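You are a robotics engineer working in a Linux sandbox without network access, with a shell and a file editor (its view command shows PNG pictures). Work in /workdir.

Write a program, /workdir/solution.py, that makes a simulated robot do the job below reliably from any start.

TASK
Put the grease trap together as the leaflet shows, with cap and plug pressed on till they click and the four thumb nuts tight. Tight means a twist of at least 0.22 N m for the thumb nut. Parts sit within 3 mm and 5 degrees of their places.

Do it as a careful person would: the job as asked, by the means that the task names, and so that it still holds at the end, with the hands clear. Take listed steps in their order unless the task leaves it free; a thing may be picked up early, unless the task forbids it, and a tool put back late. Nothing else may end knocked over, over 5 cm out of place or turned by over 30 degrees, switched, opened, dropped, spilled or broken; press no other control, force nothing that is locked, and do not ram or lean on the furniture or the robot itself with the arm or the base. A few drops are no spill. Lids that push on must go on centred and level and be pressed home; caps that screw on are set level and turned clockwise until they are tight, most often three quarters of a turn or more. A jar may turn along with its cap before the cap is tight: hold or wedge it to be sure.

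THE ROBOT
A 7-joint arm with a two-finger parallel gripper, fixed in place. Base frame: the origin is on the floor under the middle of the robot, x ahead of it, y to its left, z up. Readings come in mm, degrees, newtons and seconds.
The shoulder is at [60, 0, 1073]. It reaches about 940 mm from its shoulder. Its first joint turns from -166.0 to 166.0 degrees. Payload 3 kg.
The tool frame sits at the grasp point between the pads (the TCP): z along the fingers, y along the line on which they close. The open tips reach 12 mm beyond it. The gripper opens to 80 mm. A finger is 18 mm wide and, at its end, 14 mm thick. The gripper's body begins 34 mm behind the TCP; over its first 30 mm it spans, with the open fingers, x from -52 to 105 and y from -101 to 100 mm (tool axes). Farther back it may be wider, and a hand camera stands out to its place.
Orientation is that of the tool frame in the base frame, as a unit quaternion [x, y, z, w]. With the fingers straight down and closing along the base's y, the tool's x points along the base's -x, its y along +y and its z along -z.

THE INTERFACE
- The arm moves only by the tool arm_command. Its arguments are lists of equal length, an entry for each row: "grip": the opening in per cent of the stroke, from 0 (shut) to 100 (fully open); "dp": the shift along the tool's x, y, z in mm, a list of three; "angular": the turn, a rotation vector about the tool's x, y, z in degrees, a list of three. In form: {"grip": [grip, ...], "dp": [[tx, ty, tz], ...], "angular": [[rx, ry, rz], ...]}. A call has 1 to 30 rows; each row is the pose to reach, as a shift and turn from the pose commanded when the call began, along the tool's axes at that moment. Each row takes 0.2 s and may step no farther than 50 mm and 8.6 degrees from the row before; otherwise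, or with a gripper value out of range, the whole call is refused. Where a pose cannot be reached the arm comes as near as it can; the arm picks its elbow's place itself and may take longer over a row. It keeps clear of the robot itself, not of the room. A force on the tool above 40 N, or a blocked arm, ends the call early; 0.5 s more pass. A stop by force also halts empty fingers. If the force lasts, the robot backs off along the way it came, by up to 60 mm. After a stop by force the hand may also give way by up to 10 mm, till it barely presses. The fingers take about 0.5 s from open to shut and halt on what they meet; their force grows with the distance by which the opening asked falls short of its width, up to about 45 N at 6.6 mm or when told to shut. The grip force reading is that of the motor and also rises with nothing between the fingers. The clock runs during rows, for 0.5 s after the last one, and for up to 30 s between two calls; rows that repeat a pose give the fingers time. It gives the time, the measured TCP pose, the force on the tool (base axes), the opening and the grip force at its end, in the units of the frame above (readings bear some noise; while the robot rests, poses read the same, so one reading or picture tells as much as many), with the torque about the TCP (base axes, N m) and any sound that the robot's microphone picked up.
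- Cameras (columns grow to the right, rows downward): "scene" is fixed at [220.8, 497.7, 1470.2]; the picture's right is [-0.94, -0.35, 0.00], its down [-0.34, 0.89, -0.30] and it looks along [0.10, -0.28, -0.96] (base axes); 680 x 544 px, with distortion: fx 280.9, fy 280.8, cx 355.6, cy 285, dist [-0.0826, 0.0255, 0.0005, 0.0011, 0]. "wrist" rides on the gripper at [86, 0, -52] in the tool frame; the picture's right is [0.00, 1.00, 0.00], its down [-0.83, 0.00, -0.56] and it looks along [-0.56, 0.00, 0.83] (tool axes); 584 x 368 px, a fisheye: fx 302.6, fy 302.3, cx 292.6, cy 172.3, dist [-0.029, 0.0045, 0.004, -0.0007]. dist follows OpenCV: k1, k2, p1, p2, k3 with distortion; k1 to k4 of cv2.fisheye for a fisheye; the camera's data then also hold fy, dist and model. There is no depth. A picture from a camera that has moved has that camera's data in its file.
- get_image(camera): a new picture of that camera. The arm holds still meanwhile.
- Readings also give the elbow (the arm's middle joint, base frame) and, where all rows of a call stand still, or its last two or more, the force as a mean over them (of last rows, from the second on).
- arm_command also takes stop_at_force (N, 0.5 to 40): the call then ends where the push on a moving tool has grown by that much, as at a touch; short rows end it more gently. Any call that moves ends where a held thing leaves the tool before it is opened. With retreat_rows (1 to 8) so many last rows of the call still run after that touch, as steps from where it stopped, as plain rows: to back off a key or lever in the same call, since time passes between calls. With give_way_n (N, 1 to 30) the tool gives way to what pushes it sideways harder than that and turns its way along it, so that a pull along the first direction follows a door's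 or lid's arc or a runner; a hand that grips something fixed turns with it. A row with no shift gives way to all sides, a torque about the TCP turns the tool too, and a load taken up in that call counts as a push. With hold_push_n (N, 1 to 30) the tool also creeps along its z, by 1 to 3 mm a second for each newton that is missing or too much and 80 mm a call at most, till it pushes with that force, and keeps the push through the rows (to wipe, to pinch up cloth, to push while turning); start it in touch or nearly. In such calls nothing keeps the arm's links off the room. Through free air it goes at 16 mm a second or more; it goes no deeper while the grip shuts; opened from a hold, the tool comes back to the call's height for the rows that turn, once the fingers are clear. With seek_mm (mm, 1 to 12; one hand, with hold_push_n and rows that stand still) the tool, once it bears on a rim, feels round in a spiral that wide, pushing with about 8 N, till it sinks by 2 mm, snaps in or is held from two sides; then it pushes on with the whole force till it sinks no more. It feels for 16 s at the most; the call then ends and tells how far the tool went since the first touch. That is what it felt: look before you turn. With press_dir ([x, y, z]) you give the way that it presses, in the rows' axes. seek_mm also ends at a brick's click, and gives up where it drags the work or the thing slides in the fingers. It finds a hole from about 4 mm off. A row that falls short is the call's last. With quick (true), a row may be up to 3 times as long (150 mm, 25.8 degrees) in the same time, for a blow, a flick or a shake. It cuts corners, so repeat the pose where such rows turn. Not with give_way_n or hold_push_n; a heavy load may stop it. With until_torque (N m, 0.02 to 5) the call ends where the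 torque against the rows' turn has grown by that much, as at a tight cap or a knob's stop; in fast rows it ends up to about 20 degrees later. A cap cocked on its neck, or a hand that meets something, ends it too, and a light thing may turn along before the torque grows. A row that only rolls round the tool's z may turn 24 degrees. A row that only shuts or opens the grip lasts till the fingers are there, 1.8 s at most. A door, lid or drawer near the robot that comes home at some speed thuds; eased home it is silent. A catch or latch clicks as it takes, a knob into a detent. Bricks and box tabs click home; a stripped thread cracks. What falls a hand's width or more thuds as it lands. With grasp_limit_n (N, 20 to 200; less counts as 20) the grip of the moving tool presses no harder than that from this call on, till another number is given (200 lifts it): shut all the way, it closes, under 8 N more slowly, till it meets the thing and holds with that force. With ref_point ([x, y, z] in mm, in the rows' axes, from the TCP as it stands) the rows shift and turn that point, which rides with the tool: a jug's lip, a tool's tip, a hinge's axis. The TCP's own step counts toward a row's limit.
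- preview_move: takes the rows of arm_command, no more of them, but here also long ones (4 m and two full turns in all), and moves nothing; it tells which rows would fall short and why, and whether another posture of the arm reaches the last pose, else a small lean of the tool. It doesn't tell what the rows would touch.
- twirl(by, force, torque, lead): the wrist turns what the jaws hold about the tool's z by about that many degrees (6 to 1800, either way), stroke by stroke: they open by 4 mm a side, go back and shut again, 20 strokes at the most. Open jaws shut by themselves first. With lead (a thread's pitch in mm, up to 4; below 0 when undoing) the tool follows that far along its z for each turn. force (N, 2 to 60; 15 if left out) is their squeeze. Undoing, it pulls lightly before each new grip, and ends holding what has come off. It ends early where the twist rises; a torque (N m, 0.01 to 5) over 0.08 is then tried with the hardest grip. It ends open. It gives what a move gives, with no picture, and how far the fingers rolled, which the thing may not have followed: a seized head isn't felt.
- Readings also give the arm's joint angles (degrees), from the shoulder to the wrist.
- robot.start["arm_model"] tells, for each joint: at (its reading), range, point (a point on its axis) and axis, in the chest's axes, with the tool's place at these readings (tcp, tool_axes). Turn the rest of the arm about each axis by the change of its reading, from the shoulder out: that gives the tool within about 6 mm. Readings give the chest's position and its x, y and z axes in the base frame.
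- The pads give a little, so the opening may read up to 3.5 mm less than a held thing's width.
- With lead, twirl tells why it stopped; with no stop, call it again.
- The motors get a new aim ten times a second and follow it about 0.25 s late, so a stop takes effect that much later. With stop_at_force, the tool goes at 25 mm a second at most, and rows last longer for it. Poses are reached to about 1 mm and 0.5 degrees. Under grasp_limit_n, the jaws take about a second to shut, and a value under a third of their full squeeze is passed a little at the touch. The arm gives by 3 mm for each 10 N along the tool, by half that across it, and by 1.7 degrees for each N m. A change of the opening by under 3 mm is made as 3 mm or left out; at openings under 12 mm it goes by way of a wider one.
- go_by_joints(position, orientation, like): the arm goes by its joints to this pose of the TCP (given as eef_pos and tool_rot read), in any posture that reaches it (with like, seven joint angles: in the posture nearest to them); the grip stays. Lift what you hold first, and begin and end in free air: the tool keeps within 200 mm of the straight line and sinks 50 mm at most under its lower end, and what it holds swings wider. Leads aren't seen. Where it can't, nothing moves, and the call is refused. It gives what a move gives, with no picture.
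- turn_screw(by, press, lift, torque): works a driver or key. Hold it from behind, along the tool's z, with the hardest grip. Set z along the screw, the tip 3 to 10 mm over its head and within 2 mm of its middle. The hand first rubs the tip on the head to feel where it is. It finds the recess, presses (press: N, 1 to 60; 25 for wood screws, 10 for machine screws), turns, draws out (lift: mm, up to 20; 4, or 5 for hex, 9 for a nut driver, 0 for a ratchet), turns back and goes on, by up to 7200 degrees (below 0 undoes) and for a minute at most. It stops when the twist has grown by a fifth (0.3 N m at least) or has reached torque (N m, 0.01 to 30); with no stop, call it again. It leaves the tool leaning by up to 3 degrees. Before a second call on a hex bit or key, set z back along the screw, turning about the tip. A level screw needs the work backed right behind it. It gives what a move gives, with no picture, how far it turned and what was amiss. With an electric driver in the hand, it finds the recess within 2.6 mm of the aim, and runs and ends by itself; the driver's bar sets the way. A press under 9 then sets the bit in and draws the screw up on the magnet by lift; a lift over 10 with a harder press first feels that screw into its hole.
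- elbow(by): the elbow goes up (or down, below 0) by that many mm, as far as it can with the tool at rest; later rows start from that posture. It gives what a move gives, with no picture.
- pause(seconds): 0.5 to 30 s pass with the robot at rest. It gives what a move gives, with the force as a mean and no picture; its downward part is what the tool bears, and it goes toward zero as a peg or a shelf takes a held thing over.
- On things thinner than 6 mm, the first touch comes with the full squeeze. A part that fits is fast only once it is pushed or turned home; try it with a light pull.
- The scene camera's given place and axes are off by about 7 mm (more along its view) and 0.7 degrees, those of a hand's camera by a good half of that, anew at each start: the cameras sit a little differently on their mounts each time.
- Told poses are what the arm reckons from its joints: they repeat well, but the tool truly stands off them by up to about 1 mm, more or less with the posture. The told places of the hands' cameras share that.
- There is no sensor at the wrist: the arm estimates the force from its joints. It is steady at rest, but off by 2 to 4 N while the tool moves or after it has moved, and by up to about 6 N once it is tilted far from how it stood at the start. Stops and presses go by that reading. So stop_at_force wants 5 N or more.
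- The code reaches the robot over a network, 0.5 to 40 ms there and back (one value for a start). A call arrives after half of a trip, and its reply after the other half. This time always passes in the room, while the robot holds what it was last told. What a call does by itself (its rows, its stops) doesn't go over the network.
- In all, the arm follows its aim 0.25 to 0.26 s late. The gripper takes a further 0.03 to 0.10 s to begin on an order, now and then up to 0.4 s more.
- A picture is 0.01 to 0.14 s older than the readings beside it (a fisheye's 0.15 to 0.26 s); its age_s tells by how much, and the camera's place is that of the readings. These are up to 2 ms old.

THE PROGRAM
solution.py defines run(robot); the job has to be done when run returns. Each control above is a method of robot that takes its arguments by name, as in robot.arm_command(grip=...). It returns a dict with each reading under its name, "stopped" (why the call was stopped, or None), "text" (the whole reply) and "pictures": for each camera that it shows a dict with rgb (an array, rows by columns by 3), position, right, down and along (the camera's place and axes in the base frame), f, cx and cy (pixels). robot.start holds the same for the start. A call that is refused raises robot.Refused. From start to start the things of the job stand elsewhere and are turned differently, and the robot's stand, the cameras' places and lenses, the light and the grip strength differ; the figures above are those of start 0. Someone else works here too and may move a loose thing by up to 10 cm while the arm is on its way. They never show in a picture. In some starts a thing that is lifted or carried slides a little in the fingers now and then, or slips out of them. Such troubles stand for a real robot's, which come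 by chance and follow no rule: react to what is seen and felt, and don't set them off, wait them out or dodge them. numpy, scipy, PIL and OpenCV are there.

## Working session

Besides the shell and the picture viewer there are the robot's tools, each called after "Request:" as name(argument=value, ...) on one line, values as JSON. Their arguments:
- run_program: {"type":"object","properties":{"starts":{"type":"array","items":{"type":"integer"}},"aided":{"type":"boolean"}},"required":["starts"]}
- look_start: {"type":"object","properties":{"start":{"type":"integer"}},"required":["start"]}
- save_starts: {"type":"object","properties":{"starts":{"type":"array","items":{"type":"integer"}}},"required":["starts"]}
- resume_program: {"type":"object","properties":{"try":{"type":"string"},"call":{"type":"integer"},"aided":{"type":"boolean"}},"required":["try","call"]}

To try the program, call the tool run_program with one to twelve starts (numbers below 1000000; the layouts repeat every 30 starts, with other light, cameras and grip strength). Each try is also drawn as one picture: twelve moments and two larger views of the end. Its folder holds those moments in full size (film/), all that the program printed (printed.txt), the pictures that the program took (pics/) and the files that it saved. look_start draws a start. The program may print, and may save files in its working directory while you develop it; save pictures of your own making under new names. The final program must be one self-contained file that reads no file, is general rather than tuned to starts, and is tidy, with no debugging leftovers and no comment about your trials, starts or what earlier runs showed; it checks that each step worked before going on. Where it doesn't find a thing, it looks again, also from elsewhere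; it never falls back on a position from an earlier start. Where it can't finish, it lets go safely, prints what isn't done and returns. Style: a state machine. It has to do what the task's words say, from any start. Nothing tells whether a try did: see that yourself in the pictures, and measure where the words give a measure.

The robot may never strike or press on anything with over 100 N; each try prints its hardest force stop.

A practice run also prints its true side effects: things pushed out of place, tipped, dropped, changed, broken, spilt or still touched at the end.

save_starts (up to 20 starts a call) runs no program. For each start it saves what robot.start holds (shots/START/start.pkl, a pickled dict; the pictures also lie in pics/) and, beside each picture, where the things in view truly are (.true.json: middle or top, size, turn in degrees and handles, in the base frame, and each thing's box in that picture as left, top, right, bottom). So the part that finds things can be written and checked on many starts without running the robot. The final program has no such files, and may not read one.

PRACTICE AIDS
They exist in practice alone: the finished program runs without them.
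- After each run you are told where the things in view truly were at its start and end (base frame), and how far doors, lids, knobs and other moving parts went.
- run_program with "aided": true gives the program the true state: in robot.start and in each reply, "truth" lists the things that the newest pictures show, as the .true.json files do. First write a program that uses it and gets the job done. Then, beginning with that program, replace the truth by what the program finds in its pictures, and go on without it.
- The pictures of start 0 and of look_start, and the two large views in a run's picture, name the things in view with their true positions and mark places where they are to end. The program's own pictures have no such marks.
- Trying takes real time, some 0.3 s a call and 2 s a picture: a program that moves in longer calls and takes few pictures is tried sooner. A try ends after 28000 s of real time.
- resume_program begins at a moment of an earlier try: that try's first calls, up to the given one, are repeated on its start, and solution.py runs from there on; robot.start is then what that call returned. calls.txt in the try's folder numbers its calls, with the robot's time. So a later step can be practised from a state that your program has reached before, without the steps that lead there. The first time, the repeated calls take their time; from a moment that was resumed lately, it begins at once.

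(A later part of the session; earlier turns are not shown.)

```bash
cd /workdir && cat src/a_base.py src/b_view.py
```

```text
"""Puts the grease trap together: plates, basket, dip pipe, cap, lid, plug, washers, thumb nuts.

Lengths are in mm and angles in degrees. A pose is a pair (position, axes) in the base frame.
"""
from collections import Counter
from contextlib import suppress
from dataclasses import dataclass, field, replace

import cv2
import numpy as np
from scipy.spatial.transform import Rotation

TABLE = 740.0
UP = np.array([0.0, 0.0, 1.0])

# ---------------------------------------------------------------- geometry


def unit(v):
    v = np.asarray(v, float)
    return v / np.linalg.norm(v, axis=-1, keepdims=True)


def turn(vector):
    return Rotation.from_rotvec(vector, degrees=True).as_matrix()


def rotvec(axes):
    return Rotation.from_matrix(axes).as_rotvec(degrees=True)


def yawed(angle):
    c, s = np.cos(np.radians(angle)), np.sin(np.radians(angle))
    return np.array([[c, -s, 0.0], [s, c, 0.0], [0.0, 0.0, 1.0]])


def bearing(v):
    return float(np.degrees(np.arctan2(v[1], v[0])))


def wrap(angle, low=-180.0, period=360.0):
    return (angle - low) % period + low


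def tilt(pose):
    return float(np.degrees(np.arccos(np.clip(pose[1][2, 2], -1, 1))))


def angle_between(a, b):
    return float(np.degrees(np.arccos(np.clip((np.trace(a[1].T @ b[1]) - 1) / 2, -1, 1))))


def at_height(p, z):
    return np.array([p[0], p[1], z], float)


def apart(p, q):
    return float(np.hypot(p[0] - q[0], p[1] - q[1]))


def compose(a, b):
    return a[0] + a[1] @ b[0], a[1] @ b[1]


def inverse(a):
    return -a[1].T @ a[0], a[1].T


def carry(pose, points):
    """Points given in the frame of a pose, in the frame that the pose is given in."""
    return np.asarray(points, float) @ pose[1].T + pose[0]


def standing(x, y, yaw=0.0, z=TABLE):
    return np.array([x, y, z], float), yawed(yaw)


def shifted(pose, by):
    return pose[0] + by, pose[1]


def spun(pose, angle):
    return pose[0], pose[1] @ yawed(angle)


# ---------------------------------------------------------------- the hand's camera

CAMERA_PLACE = np.array([86.0, 0.0, -52.0])
HUES = {"red": (0, 13), "orange": (22, 11), "yellow": (48, 13), "green": (138, 38), "blue": (219, 22)}


def sample(image, uv):
    flat = np.ascontiguousarray(uv.reshape(-1, uv.shape[-2], 2), np.float32)
    return cv2.remap(image, flat, None, cv2.INTER_CUBIC, borderMode=cv2.BORDER_REPLICATE).reshape(uv.shape[:-1])


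def corners(low, high):
    return np.array([[x, y, z] for x in (low[0], high[0]) for y in (low[1], high[1]) for z in (low[2], high[2])], float)


class View:
    """A picture of the hand's camera. The mount is that camera's error: a shift and a turn in its own axes."""

    def __init__(self, picture, tool_position, opening, mount):
        self.focal = np.array([picture["f"], picture["fy"]])
        self.centre = np.array([picture["cx"], picture["cy"]])
        self.lens = np.array(picture["dist"], float)
        told = Rotation.from_matrix(np.column_stack([picture["right"], picture["down"], picture["along"]])).as_matrix()
        nominal = Rotation.from_matrix([[0, -0.8271, -0.5621], [1, 0, 0], [0, -0.5621, 0.8271]]).as_matrix()
        self.tool = np.array(tool_position, float), told @ nominal.T
        self.told = carry(self.tool, CAMERA_PLACE), told
        self.remount(mount)
        rgb = picture["rgb"].astype(np.float32)
        plain = rgb[(rgb.max(2) - rgb.min(2) < 0.22 * rgb.max(2)) & (rgb.max(2) < 235)].mean(0)
        self.rgb = cv2.GaussianBlur(rgb * (plain.mean() / plain), (0, 0), 0.7)
        self.signals = {}
        self.clear = np.zeros(rgb.shape[:2], np.uint8)
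        self.clear[3:-34, 3:-3] = 1
        self.clear[cv2.dilate((cv2.blur(rgb.max(2), (5, 5)) < 1.5).astype(np.uint8), np.ones((15, 15))) > 0] = 0
        for side in (-1, 1):
            y = side * (opening / 2 + np.array([-1.5, 15.0, 30.0]))
            self.hide(carry(self.tool, np.vstack([corners((-10, y[0], -12), (10, y[1], 13)),
                                                  corners((-12, y[0], -36), (12, y[2], -22))])))

    def remount(self, mount):
        self.eye, self.axes = compose(self.told, (mount[:3], turn(mount[3:])))

    def hide(self, points):
        """Leaves out the part of the picture that a body with these corners covers."""
        spread = (points[:, None] + points[None]).reshape(-1, 3) / 2
        cv2.fillConvexPoly(self.clear, cv2.convexHull(np.round(self.project(spread)).astype(np.int32)), 0)

    def project(self, points):
        p = (np.asarray(points, float) - self.eye) @ self.axes
        off = np.hypot(p[..., 0], p[..., 1]) + 1e-9
        angle = np.minimum(np.arctan2(off, p[..., 2]), 1.6)
        bent = angle * np.polyval([*self.lens[::-1], 1.0], angle ** 2)
        return p[..., :2] * (bent / off)[..., None] * self.focal + self.centre

    def rays(self, uv):
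        p = (np.asarray(uv, float) - self.centre) / self.focal
        bent = np.linalg.norm(p, axis=-1) + 1e-9
        angle = bent
        for _ in range(6):
            angle = bent / np.polyval([*self.lens[::-1], 1.0], angle ** 2)
        return np.concatenate([p * (np.sin(angle) / bent)[..., None], np.cos(angle)[..., None]], -1) @ self.axes.T

    def on_level(self, uv, z):
        ray = self.rays(uv)
        return self.eye + ray * ((z - self.eye[2]) / np.minimum(ray[..., 2], -1e-3))[..., None]

    def shows(self, uv):
        u, v = np.round(uv[..., 0]).astype(int), np.round(uv[..., 1]).astype(int)
        rows, columns = self.clear.shape
        return self.clear[np.clip(v, 0, rows - 1), np.clip(u, 0, columns - 1)] > 0

    def signal(self, name):
        """'light' and 'dark' are brightness, 'black' is the nuts' bluish dark, a colour is its strength,
        and 'is ' with a colour goes from 0 to 1."""
        if name not in self.signals:
            if name in ("light", "dark"):
                image = self.rgb.mean(2) * (1 if name == "light" else -1)
            elif name == "black":
                bluish = np.clip(cv2.GaussianBlur(self.rgb[..., 2] - self.rgb[..., 0], (0, 0), 0.8), -8, 8)
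                image = -80 * np.log(np.maximum(self.rgb.mean(2) - 2.5 * bluish, 0) + 10)
            else:
                hue, strength = cv2.split(cv2.cvtColor(self.rgb, cv2.COLOR_RGB2HSV))[0], np.ptp(self.rgb, axis=2)
                middle, width = HUES[name.split()[-1]]
                near = np.clip(1.5 * (1.4 - np.abs(wrap(hue - middle)) / width), 0, 1)
                pure = np.clip((strength / (self.rgb.max(2) + 15) - 0.22) / 0.16, 0, 1)
                image = near * (pure if name.startswith("is ") else strength)
            self.signals[name] = image.astype(np.float32)
        return self.signals[name]

    def read(self, name, points):
        """The signal at these points; NaN where the picture doesn't show them."""
        uv = self.project(points)
        return np.where(self.shows(uv), sample(self.signal(name), uv), np.nan)


# ---------------------------------------------------------------- fitting outlines to pictures


class Edge:
    """Points on an edge of a model, with its direction and the way that leads out of the body.

    The kind says what the signal does there: 'falls' outwards, 'jumps' either way, or has a 'ridge' 3 mm wide.
    """

    def __init__(self, points, along, outward, signal, kind="falls", weight=1.0):
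        self.points = np.asarray(points, float).reshape(-1, 3)
        self.along = np.broadcast_to(along, self.points.shape)
        self.outward = np.broadcast_to(outward, self.points.shape)
        self.signal, self.kind, self.weight = signal, kind, weight


def line_edge(a, b, outward, signal, kind="falls", weight=1.0, spacing=5.0):
    a, b = np.array(a, float), np.array(b, float)
    count = max(3, int(np.linalg.norm(b - a) / spacing))
    share = (np.arange(count)[:, None] + 0.5) / count
    return Edge(a + (b - a) * share, unit(b - a), outward, signal, kind, weight)


def frame_edges(centre, half_x, half_y, signal, kind="falls", weight=1.0, margin=2.0, spacing=5.0):
    """The four sides of a level rectangle."""
    edges = []
    for out, run in (([half_x, 0, 0], [0, half_y - margin, 0]), ([0, half_y, 0], [half_x - margin, 0, 0])):
        for side in (-1, 1):
            middle = np.add(centre, np.multiply(out, side))
            edges.append(line_edge(middle - run, middle + run, unit(out) * side, signal, kind, weight, spacing))
    return edges


def arc_edge(centre, radius, signal, kind="falls", weight=1.0, middle=0.0, span=360.0, count=36, hole=False):
    angle = np.radians(middle + span * ((np.arange(count) + 0.5) / count - 0.5))
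    out = np.column_stack([np.cos(angle), np.sin(angle), 0 * angle])
    return Edge(np.add(centre, out * radius), np.cross(UP, out), -out if hole else out, signal, kind, weight)


def block_edges(eye, low, high, signal, weight=1.0, spacing=4.0):
    """The outline of a block as it is seen from the eye, less its foot."""
    faces = [(axis, side) for axis in range(3) for side in (0, 1)]
    bounds = np.array([low, high], float)
    seen = {(axis, side): (eye[axis] - bounds[side, axis]) * (2 * side - 1) > 0 for axis, side in faces}
    edges = []
    for first in faces:
        for second in faces:
            if first[0] != second[0] and seen[first] and not seen[second] and (2, 0) not in (first, second):
                ends = bounds.copy()
                outward = np.zeros(3)
                for axis, side in (first, second):
                    ends[:, axis] = bounds[side, axis]
                    outward[axis] = 2 * side - 1
                inset = 0.08 * (ends[1] - ends[0])
                edges.append(line_edge(ends[0] + inset, ends[1] - inset, outward, signal, "falls", weight, spacing))
    return edges


@dataclass
class Drum:
    """A stretch of a turned part: its heights, its radius, the signal that shows it, and its lobes."""
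    low: float
    top: float
    radius: float
    signal: str
    lobes: int = 0
    depth: float = 0.0

    def size(self, angle):
        return self.radius - self.depth * (1 - np.cos(self.lobes * angle)) / 2

    def contains(self, points):
        x, y, z = np.moveaxis(points, -1, 0)
        return (z > self.low) & (z < self.top) & (np.hypot(x, y) < self.size(np.arctan2(y, x)))

    def outline(self, eye):
        """Points where its surface turns away from the eye, with the edge's direction and the way out."""
        angle = np.linspace(0, 2 * np.pi, 8 * self.lobes or 2 * int(self.radius), endpoint=False)[:, None] + 0.05
        out = np.hstack([np.cos(angle), np.sin(angle), 0 * angle])
        along = unit(np.cross(UP, out) * self.size(angle) - out * self.depth * self.lobes * np.sin(self.lobes * angle) / 2)
        rim, normal = out * self.size(angle), np.cross(along, UP)
        facing = ((eye - rim) * normal).sum(1)
        parts = [np.stack([rim + UP * z, along, normal + UP * way])[:, (facing > 0) != ((eye[2] - z) * way > 0)]
                 for z, way in ((self.low, -1), (self.top, 1))]
        neighbours = np.array([np.roll(facing, 1), np.roll(facing, -1)])
        flanks = ((neighbours * facing < 0) & (np.abs(facing) <= np.abs(neighbours))).any(0)
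        heights = np.linspace(self.low + 2, self.top - 2, min(int((self.top - self.low) / 3.5), 11))
        parts += [np.stack([rim + UP * z, 0 * rim + UP, normal])[:, flanks] for z in heights]
        return np.concatenate(parts, axis=1)


def turned_edges(eye, drums, kind="falls"):
    """The outline of a turned part from any side, less what the part itself hides."""
    edges = []
    for drum in drums:
        points, along, outward = drum.outline(eye)
        ray = unit(points - eye)
        depths = np.arange(-36.0, 36.0, 2.0)
        beside = points + 0.6 * unit(outward - ray * (outward * ray).sum(1)[:, None])
        probes = beside[:, None] + ray[:, None] * depths[:, None]
        hidden = [other.contains(probes) & ((depths < 0) | (other.signal == drum.signal)) for other in drums]
        free = ~np.any(hidden, axis=(0, 2))
        edges += [Edge(points[free], along[free], outward[free], drum.signal, kind)] if free.any() else []
    return edges


def trace(view, pose, edge, reach):
    """Looks across an edge by so many pixels: where it was seen, the normal there, and how clearly."""
    points = carry(pose, edge.points)
    uv = view.project(points)
    along = unit(view.project(points + 0.5 * edge.along @ pose[1].T) - uv + 1e-9)
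    normal = along[:, ::-1] * [1, -1]
    outward = ((view.project(points + 0.5 * edge.outward @ pose[1].T) - uv) * normal).sum(1) * 2
    normal *= np.where(outward < 0, -1, 1)[:, None]
    offsets = np.arange(-reach, reach + 0.01, 0.25 if reach < 5 else 0.5)
    image = view.signal(edge.signal)

    def profile(shift):
        return sample(image, uv[:, None] + normal[:, None] * (offsets + shift)[..., None])

    if edge.kind == "ridge":
        side = np.clip(2.0 * np.abs(outward), 2.0, 7.0)[:, None]
        inside, outside = profile(-side), profile(side)
        top = (profile(-0.2 * side) + profile(0.2 * side)) / 2
        response = np.minimum(top - inside, top - outside) + 0.1 * (top - inside)
    else:
        response = profile(-1.0) - profile(1.0)
        response = np.abs(response) if edge.kind == "jumps" else response
    best = (response * (1 - 0.4 * (offsets / reach) ** 2)).argmax(1).clip(1, len(offsets) - 2)
    rows = np.arange(len(uv))
    for _ in range(2):
        best = (best + np.argmax([response[rows, best + k] for k in (-1, 0, 1)], axis=0) - 1).clip(1, len(offsets) - 2)
    before, peak, after = (response[rows, best + k] for k in (-1, 0, 1))
    bend = np.minimum(before - 2 * peak + after, -1e-6)
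    offset = offsets[best] + np.clip(0.5 * (before - after) / bend, -1, 1) * (offsets[1] - offsets[0])
    found = uv + normal * offset[:, None]
    shown = view.shows(uv) & view.shows(uv + 3 * normal) & view.shows(uv - 3 * normal)
    clarity = np.clip((peak - 2.0) / 8.0, 0, 1) * (peak >= np.maximum(before, after)) * shown
    return found, normal, clarity, shown


class Fit:
    """Moves a model until its edges lie on those of the pictures.

    model(eye) gives the edges that show from a place; freedom gives, for shifts along the model's axes and turns
    about them, how far off the guess may be (0 holds it). With a mount, the camera's error is found as well.
    """

    def __init__(self, views, model, guess, freedom, reaches=(8, 5, 3, 2), mount=None):
        self.views, self.model, self.guess, self.mount = views, model, guess, mount
        spread = np.array([*freedom, *([0] * 6 if mount is None else [3, 3, 6, 0.5, 0.5, 0.5])], float)
        self.free = np.flatnonzero(spread)
        self.spread = spread[self.free]
        self.change = np.zeros(12)
        self.pose = self.apply(self.change)
        for reach in reaches:
            self.match(reach)
            self.solve(max(0.5, reach / 4))
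        self.match(2.5)
        close = np.abs(self.misses(self.change)) < 1.2
        self.shown = float(self.visible.mean())
        self.support = float((self.clarity * close).sum() / max((self.weights * self.visible).sum(), 1e-6))

    def apply(self, change):
        if self.mount is not None:
            for view in self.views:
                view.remount(self.mount + change[6:])
        return compose(self.guess, (change[:3], turn(change[3:6])))

    def match(self, reach):
        self.matches, columns = [], []
        for view in self.views:
            edges = self.model(carry(inverse(self.pose), view.eye))
            traces = [trace(view, self.pose, edge, reach) for edge in edges]
            found, normal, clarity, shown = (np.concatenate(part) for part in zip(*traces))
            weights = np.concatenate([np.full(len(edge.points), edge.weight) for edge in edges])
            self.matches.append((view, np.vstack([edge.points for edge in edges]), found, normal))
            columns.append((clarity * weights, weights, shown))
        self.clarity, self.weights, self.visible = (np.concatenate(part) for part in zip(*columns))

    def misses(self, change):
        pose = self.apply(change)
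        return np.concatenate([((view.project(carry(pose, points)) - found) * normal).sum(1)
                               for view, points, found, normal in self.matches])

    def solve(self, scale):
        miss = self.misses(self.change)
        slopes = np.column_stack([(self.misses(self.change + 0.01 * np.eye(12)[k]) - miss) * 100 for k in self.free])
        step = np.zeros(len(self.free))
        for width in (3 * scale, 2 * scale, scale, scale, scale):
            weight = self.clarity / (1 + ((miss + slopes @ step) / width) ** 2) ** 2
            step = -np.linalg.solve((slopes.T * weight) @ slopes + np.diag(self.spread ** -2.0),
                                    (slopes.T * weight) @ miss + self.change[self.free] / self.spread ** 2)
        self.change[self.free] += step
        self.pose = self.apply(self.change)

    def support_in(self, view):
        return Fit([view], self.model, self.pose, [0.01] * 6, ()).support
```

```bash
cd /workdir && cat src/c_find.py
```

```text
# ---------------------------------------------------------------- what the things look like
# Each thing has its frame in the middle of its foot, x along its length. The trap's and the lid's x point to OUT.

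RIM_X, RIM_Y, RIM_Z = 134.6, 79.65, 152.5
FLOOR_Z, LEDGE_Z, STUD_Z = 8.0, 66.0, 176.0
SOCKET = np.array([99.2, 0.0, 38.0])
STUDS = [(x, y) for x in (-80.0, 80.0) for y in (-98.0, 98.0)]
LID_Z, LID_TOP, PLUG_X = 152.0, 5.0, -88.0
LID_X, LID_Y, ON_LID = 139.1, 111.1, TABLE + LID_Z + LID_TOP


def rim_edges(eye):
    return frame_edges((0, 0, RIM_Z), RIM_X, RIM_Y, "light", "ridge", margin=6.0)


def empty_trap_edges(eye):
    crossing = SOCKET + (eye - SOCKET) * (RIM_Z - SOCKET[2]) / (eye[2] - SOCKET[2])
    if abs(crossing[0]) > RIM_X - 20 or abs(crossing[1]) > RIM_Y - 20:
        return rim_edges(eye)
    return rim_edges(eye) + [arc_edge(SOCKET, 22.9, "blue", middle=bearing(SOCKET - eye), span=170, count=20),
                             arc_edge(SOCKET, 18.6, "blue", middle=bearing(eye - SOCKET), span=150, count=16, hole=True)]


def lid_edges(eye):
    edges = frame_edges((0, 0, LID_TOP), LID_X, LID_Y, "light", "jumps", margin=14.0, spacing=7.0)
    edges += [arc_edge((x * 127.1, y * 99.1, LID_TOP), 12.0, "light", "jumps", middle=bearing((x, y)), span=90, count=4)
              for x in (-1, 1) for y in (-1, 1)]
    edges += frame_edges((-118.2, -45, LID_TOP), 15.0, 9.2, "red", margin=1.0, spacing=3.0)
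    edges += frame_edges((112.0, -45, LID_TOP), 18.0, 9.2, "blue", margin=1.0, spacing=3.0)
    return edges


def bare_lid_edges(eye):
    holes = [arc_edge((x, y, LID_TOP), 4.5, "dark", count=10) for x, y in STUDS]
    return lid_edges(eye) + holes + [arc_edge((PLUG_X, 0, LID_TOP), 12.4, "dark", count=14)]


def plate_edges(eye, colour):
    edges = block_edges(eye, (-77.2, -2.1, 22.0), (77.2, 2.1, 139.0), colour, spacing=6.0)
    if abs(eye[1]) < 8 and abs(eye[0]) > 79:
        end = np.sign(eye[0])
        edges += [line_edge((77.2 * end, -1, 0), (77.2 * end, 1, 0), (end, 0, -1), colour, weight=3.0),
                  line_edge((77 * end, -1, 139), (77 * end, 1, 139), (end, 0, 1), colour, "jumps", 2.0)]
    return edges


def basket_edges(eye):
    return (frame_edges((0, 0, 51.0), 73.0, 35.4, "light", "ridge", 0.5, margin=4.0)
            + block_edges(eye, (-24.4, -5.6, 54.2), (24.4, 5.6, 77.4), "red", spacing=2.5))


def pipe_edges(eye):
    edges = turned_edges(eye, [Drum(0.0, 118.0, 18.0, "light")], "jumps")
    for z, way in ((0.0, -1), (118.0, 1)):
        if way * unit(eye - UP * z)[2] > 0.5:
            edges += [arc_edge(UP * z, 18.0, "light", middle=bearing(eye), span=180, count=14),
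                      arc_edge(UP * z, 14.45, "light", count=28, hole=True)]
    return edges


def washer_edges(eye):
    return (turned_edges(eye, [Drum(0.0, 9.0, 13.1, "light")], "jumps")
            + [arc_edge((0, 0, 9), 4.4, "light", count=12, hole=True),
               arc_edge((0, 0, 9), 12.8, "light", middle=bearing(eye), span=130, count=10)])


def standing_washer_edges(eye):
    """A washer on its edge, x downwards: the top of its rim is brighter than its faces and the bench."""
    arcs = [arc_edge(UP * z, 12.8, "light", middle=180, span=110, count=14) for z in (0, 9)]
    return washer_edges(eye)[:-2] + [Edge(arc.points, arc.along, UP * way, "light") for arc, way in zip(arcs, (-1, 1))]


def hub_edges(eye):
    """The brass hub under a nut's knob, which shows against any background while the nut is held."""
    return [arc_edge((0, 0, 0), 8.2, "yellow", middle=bearing(eye), span=150, count=20)]


# ---------------------------------------------------------------- spotting things in a picture


def from_above(view, name, z, fineness=190):
    """The signal on a level, as seen from straight above: the picture, its points, and their spacing."""
    height = view.eye[2] - z
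    step = max(1.0, height / fineness)
    middle = view.eye + unit(at_height(view.axes[:, 2], 0.0)) * 0.6 * height
    line = np.arange(-1.25 * height, 1.25 * height, step)
    points = np.stack(np.broadcast_arrays(middle[0] + line[None], middle[1] + line[:, None], z), -1)
    return view.read(name, points).astype(np.float32), points, step


def peaks(score, least, spacing, count):
    tops = np.argwhere((score >= cv2.dilate(score, np.ones((spacing, spacing)))) & (score > least))
    return sorted(map(tuple, tops), key=lambda at: -score[at])[:count]


def spot_rings(view, z, signal, rings):
    """Places on a level that look like these rings, given as (outer radius, value), with the likeness."""
    image, points, step = from_above(view, signal, z)
    shown = np.isfinite(image).astype(np.float32)
    image = {"light": np.log(np.abs(image) + 12), "black": image / 80}.get(signal, image)
    image = np.nan_to_num(image - np.nanmean(image))
    half = int(rings[-1][0] / step)
    radius = np.hypot(*np.mgrid[-half:half + 1, -half:half + 1]) * step
    window = (radius <= rings[-1][0]).astype(np.float32)
    window /= window.sum()
    pattern = np.select([radius <= outer for outer, _ in rings], [value for _, value in rings]).astype(np.float32)
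    share = cv2.filter2D(shown, -1, window)

    def mean(picture, kernel=1.0):
        return cv2.filter2D(picture, -1, kernel * window) / np.maximum(share, 0.1)

    level, model = mean(image), mean(shown, pattern)
    spread = (np.abs(mean(image ** 2) - level ** 2) + 0.05 ** 2) * (np.abs(mean(shown, pattern ** 2) - model ** 2) + 1e-4)
    score = (mean(image, pattern) - level * model) / np.sqrt(spread) * np.clip(5 * share - 3.3, 0, 1)
    return [(standing(*points[at][:2]), float(score[at])) for at in peaks(score, 0.42, half | 1, 14)]


def patches(view, colour, z):
    """The outlines of the patches of a colour, laid on a level."""
    mask = ((view.signal("is " + colour) > 0.5) & (view.clear > 0)).astype(np.uint8)
    outlines = [c[:, 0] for c in cv2.findContours(mask, cv2.RETR_EXTERNAL, cv2.CHAIN_APPROX_NONE)[0] if len(c) > 12]
    return [view.on_level(c, z)[:, :2].astype(np.float32) for c in outlines if view.rays(c)[:, 2].max() < -0.25]


def sides(outline, tolerance):
    corner = cv2.approxPolyDP(cv2.convexHull(outline), tolerance, True)[:, 0].astype(float)
    return sorted(zip(corner, np.roll(corner, 1, 0)), key=lambda side: -apart(*side))


def spot_plate(view, z, colour):
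    guesses = []
    for outline in patches(view, colour, z + 139):
        for a, b in [side for side in sides(outline, 3.5) if 125 < apart(*side) < 300][:4]:
            for end, way in ((a, unit(b - a)), (b, unit(a - b))):
                guesses.append((standing(*(end + 77 * way), bearing(way)), 1.0))
    return guesses


def spot_basket(view, z):
    return [(standing(*cv2.minAreaRect(outline)[0], bearing(a - b)), 1.0) for outline in patches(view, "red", z + 67)
            if 350 < cv2.contourArea(outline) < 3200 for a, b in sides(outline, 2.0)[:3]]


def spot_lid(view, z):
    red, blue = ([np.array(cv2.minAreaRect(outline)[0]) for outline in patches(view, colour, z + LID_TOP)
                  if 200 < cv2.contourArea(cv2.convexHull(outline)) < 1100] for colour in ("red", "blue"))
    return [(standing(*((a + b) / 2 + yawed(bearing(b - a))[:2, :2] @ [3.1, 45.0]), bearing(b - a)), 1.0)
            for a in red for b in blue if abs(apart(a, b) - 230) < 14]


def best_turned(image, points, step, yaws, rate, count):
    """Rates a picture in each of these turns; the best places, each with its turn."""
    size, found = len(image), []
    for yaw in yaws:
        turning = cv2.getRotationMatrix2D((size / 2, size / 2), yaw, 1.0)
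        _, best, _, at = cv2.minMaxLoc(rate(cv2.warpAffine(image, turning, (size, size))))
        column, row = cv2.invertAffineTransform(turning) @ [*at, 1.0]
        found.append((best, standing(*(points[0, 0, :2] + step * np.array([column, row])), yaw)))
    return [(pose, 1.0) for _, pose in sorted(found, key=lambda f: -f[0])[:count]]


def spot_rim(view, z):
    """The rectangles of the rim's size that have the most thin bright line along their sides."""
    image, points, step = from_above(view, "light", z + RIM_Z, 110)
    shown = cv2.erode(np.isfinite(image).astype(np.uint8), np.ones((7, 7)))
    line = np.clip(cv2.morphologyEx(np.nan_to_num(image), cv2.MORPH_TOPHAT, np.ones((4, 4))) / 14, 0, 1)
    line = np.where(shown, cv2.dilate(line, np.ones((2, 2))), 0.25).astype(np.float32)
    long, short = round(RIM_X / step), round(RIM_Y / step)

    def rate(turned):
        rows, columns = cv2.blur(turned, (2 * long, 1)), cv2.blur(turned, (1, 2 * short))
        return np.roll(rows, short, 0) * np.roll(rows, -short, 0) * np.roll(columns, long, 1) * np.roll(columns, -long, 1)

    return best_turned(line, points, step, np.arange(0.0, 180.0, 1.5), rate, 4)


def spot_lying_pipe(view, z):
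    """The bars of the pipe's size that have the clearest edges all round."""
    image, points, step = from_above(view, "light", z + 18, 150)
    long, short = round(59 / step), round(18.5 / step)

    def rate(turned):
        across, along = (np.clip(np.abs(np.nan_to_num(np.gradient(turned, axis=k))) / 5, 0, 1) for k in (0, 1))
        rows = cv2.dilate(cv2.blur(across * (1 - along), (2 * long, 1)), np.ones((3, 1)))
        columns = cv2.dilate(cv2.blur(along, (1, short)), np.ones((1, 7)))
        return np.roll(rows, short, 0) * np.roll(rows, -short, 0) * np.sqrt(np.roll(columns, long, 1) * np.roll(columns, -long, 1))

    return best_turned(image, points, step, np.arange(0.0, 180.0, 3.0), rate, 8)


# ---------------------------------------------------------------- the kinds of thing


def ring(radius, heights, centre=(0.0, 0.0)):
    angle = np.linspace(0, 2 * np.pi, int(radius) + 3, endpoint=False)
    return np.array([[centre[0] + radius * np.cos(a), centre[1] + radius * np.sin(a), z] for a in angle for z in heights])


def fence(half_x, half_y, heights, centre=(0.0, 0.0)):
    flat = np.vstack([edge.points for edge in frame_edges((*centre, 0), half_x, half_y, "", margin=-2.0, spacing=7.0)])
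    return np.vstack([flat + UP * z for z in heights])


@dataclass(eq=False)
class Kind:
    name: str
    edges: object            # its outline, as seen from a place
    spot: object             # guesses of its pose in a picture
    body: np.ndarray         # points on its surface
    period: float            # the turn after which it is the same again; 0 if it is round
    width: float = 0.0       # between the jaws
    hold: float = 0.0        # the TCP's height over its foot
    floor: float = 2.0       # the height over its foot that the finger tips must stay above
    leeway: float = 0.0      # how far along its length it may be taken off its middle
    foot: float = TABLE      # the height at which it waits
    count: int = 1
    lobes: int = 0
    tilts: tuple = ()        # how it can lie when it has fallen over
    spot_fallen: object = None    # guesses of its pose then
    waist: float = 0.0       # the place on its axis at which it is taken then

    def __post_init__(self):
        self.extent = np.array([at_height(self.body.min(0), 0.0), self.body.max(0)])
        self.size, self.height = np.hypot(*self.extent[1, :2]), self.extent[1, 2]

    def outline(self, pose):
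        return standing_washer_edges if self is WASHER and tilt(pose) > 45 else self.edges


def by_rings(height, signal, *rings):
    return lambda view, z: spot_rings(view, z + height, signal, rings)


def plate(name, colour):
    return Kind(name, lambda eye: plate_edges(eye, colour), lambda view, z: spot_plate(view, z, colour),
                fence(77, 2, np.linspace(7, 139, 12)), 180, 4.0, 131.0, leeway=45.0, foot=TABLE + 8)


def knob(name, stem, head, likeness, width, hold, floor, count=1):
    """A lobed head on a short stem."""
    spot = by_rings(18, likeness, (head.radius, 1), (head.radius + 9, 0))
    return Kind(name, lambda eye: turned_edges(eye, (head, stem)), spot,
                np.vstack([ring(width / 2, (head.low, head.top)), ring(stem.radius, [0.0])]), 0, width, hold, floor,
                count=count, lobes=head.lobes, tilts=(55, 90, 180), spot_fallen=spot, waist=(head.low + head.top) / 2)


STUD_POINTS = np.vstack([ring(4, (158, 167, STUD_Z), stud) for stud in STUDS])
TRAP = Kind("trap", rim_edges, spot_rim, np.vstack(
    [fence(RIM_X + 1.5, RIM_Y + 1.5, np.linspace(8, 152, 13)), STUD_POINTS]
    + [fence(16, 14, (152,), stud) for stud in STUDS]
    + [fence(14, 27, np.linspace(72, 132, 6), (x, 0)) for x in (-150, 150)]), 180)
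SCREEN, WEIR, SCUM = plate("screen plate", "green"), plate("weir plate", "yellow"), plate("scum plate", "blue")
PLATES = SCREEN, WEIR, SCUM
RACK = fence(86, 22, (0, 20))    # the share of the plates' stand that is round one plate
BASKET = Kind("basket", basket_edges, spot_basket,
              np.vstack([fence(74, 37, (15, 27, 39, 51)), fence(24, 6, (66, 78))]), 180, 12.0, 77.0, 56.0, 10.0)
PIPE = Kind("dip pipe", pipe_edges, by_rings(118, "light", (14.4, 0), (18, 1), (22, 0)), ring(18, np.linspace(0, 118, 11)),
            0, 36.0, 120.0, tilts=(90,), spot_fallen=spot_lying_pipe, waist=100.0)
CAP = knob("cap", Drum(0, 10, 14, "blue"), Drum(10, 25.5, 19.8, "blue", 12, 1.0), "is blue", 40.0, 29.0, 11.4)
PLUG = knob("plug", Drum(0, 7.5, 12, "orange"), Drum(7.5, 23.5, 18.8, "orange", 10, 1.2), "is orange", 38.0, 26.0, 9.5)
LID = Kind("lid", bare_lid_edges, spot_lid,
           np.vstack([fence(LID_X, LID_Y, (LID_TOP,)), fence(39, 8, (20, 33))]), 360, 16.0, 23.0, 7.0, 12.0)
WASHER = Kind("washer", washer_edges, by_rings(9, "light", (4.4, 0.4), (13, 1), (19, 0)), ring(13, (0, 9)),
              0, 26.0, 13.7, 1.7, count=4, tilts=(90,), spot_fallen=by_rings(20, "light", (9, 1), (19, 0)), waist=4.5)
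NUT = knob("thumb nut", Drum(0, 13.6, 8.2, "yellow"), Drum(13.6, 26, 17, "black", 6, 3.4), "black", 36.0, 23.0, 2.0, 4)
PRESSED = PIPE, CAP, PLUG
FALLEN = 25.0                # the tilt beyond which a part counts as lying
PARTS = [SCREEN, WEIR, SCUM, BASKET, PIPE, CAP, LID, PLUG, WASHER, NUT]


def best_of(fits):
    return max(fits, key=lambda fit: fit.support)


def middle_of(kind, pose):
    return carry(pose, UP * kind.height / 2)


def fit_part(kind, views, guess, shift, rise=0.0, lean=0.0, reaches=(7, 4, 2.5)):
    """The fit near a guess; lobes are tried in two turns."""
    spin = 10.0 if kind.lobes else (shift / 2 if kind.period else 0.0)
    return best_of(Fit(views, kind.outline(guess), spun(guess, angle), (shift, shift, rise, lean, lean, spin), reaches)
                   for angle in ((0, 180 / kind.lobes) if kind.lobes else (0,)))


def fit_fallen(kind, views, middle, heading, z):
    """The best fit among the ways in which a part can lie on a level, about this middle."""
    guesses = []
    for angle in kind.tilts:
        for way in [0] if kind is PIPE or angle == 180 else range(0, 360, 45):
            axes = yawed(heading + way) @ turn([0, angle, 0])
            guesses.append((at_height(middle - axes[:, 2] * kind.height / 2, z - (kind.body @ axes[2]).min()), axes))
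    if not kind.lobes:
        return best_of(Fit(views, kind.outline(guess), guess, (0, 5, 5, 12, 0, 0), (8, 4, 2.5)) for guess in guesses)
    rough = sorted((Fit(views, kind.edges, guess, (5, 5, 5, 10, 10, 10), (8, 4)) for guess in guesses), key=lambda fit: -fit.support)
    return best_of(fit_part(kind, views, fit.pose, 2.0, 2.0, 5.0) for fit in rough[:3])


def fit_askew(kind, views, guess):
    """The best fit of a plate, the basket or the lid that leans on something, its top about where the guess has it."""
    top = UP * kind.height
    guesses = [compose(guess, (top - turn([lean, 0, 0]) @ top, turn([lean, 0, 0])))
               for lean in (range(-24, 25, 12) if kind in PLATES else [0])]
    return best_of(fit_part(kind, views, guess, 8.0, 10.0, 8.0, (12, 8, 4, 2.5)) for guess in guesses)


def askew_fits(kind, view, views, z):
    """Such fits wherever one of the pictures has a likeness of the part, on a level or propped up over it."""
    fits = [fit_askew(kind, views, (at_height(place, z + rise), axes))
            for rise in ([0] if kind in PLATES else [0, 20]) for (place, axes), _ in kind.spot(view, z + rise)]
    return [fit for fit in fits if tilt(fit.pose) < FALLEN]


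def sightings(kind, view, z, slack=0.0, fallen=False):
    """Things of a kind that a picture shows on a level, give or take the slack: (pose, score), the best first."""
    fits = [(fit_part(kind, [view], (at_height(place, z), axes), 6.0, slack, slack / 8), likeness)
            for (place, axes), likeness in kind.spot(view, z) if apart(place, SHOULDER) < 1000]
    upright = [fit.pose[0] for fit, _ in fits if fit.support > 0.7]
    for (place, axes), likeness in kind.spot_fallen(view, z) if fallen and kind.tilts else []:
        if likeness > 0.55 and apart(place, SHOULDER) < 1000 and all(apart(place, other) > 15 for other in upright):
            fits.append((fit_fallen(kind, [view], place, bearing(axes[:, 0]), z), min(0.9 * likeness, 0.8)))
    if fallen and kind.period and not upright:
        fits += [(fit, 0.8) for fit in askew_fits(kind, view, [view], z)]
    kept = []
    for pose, score in sorted(((fit.pose, fit.support * likeness * min(1.0, fit.shown / 0.7)) for fit, likeness in fits),
                              key=lambda sighting: -sighting[1]):
        middle = middle_of(kind, pose)
        if score > 0.3 and all(apart(middle, middle_of(kind, other)) > (60 if kind.period else 20) for other, _ in kept):
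            kept.append((pose, score))
    return kept
```

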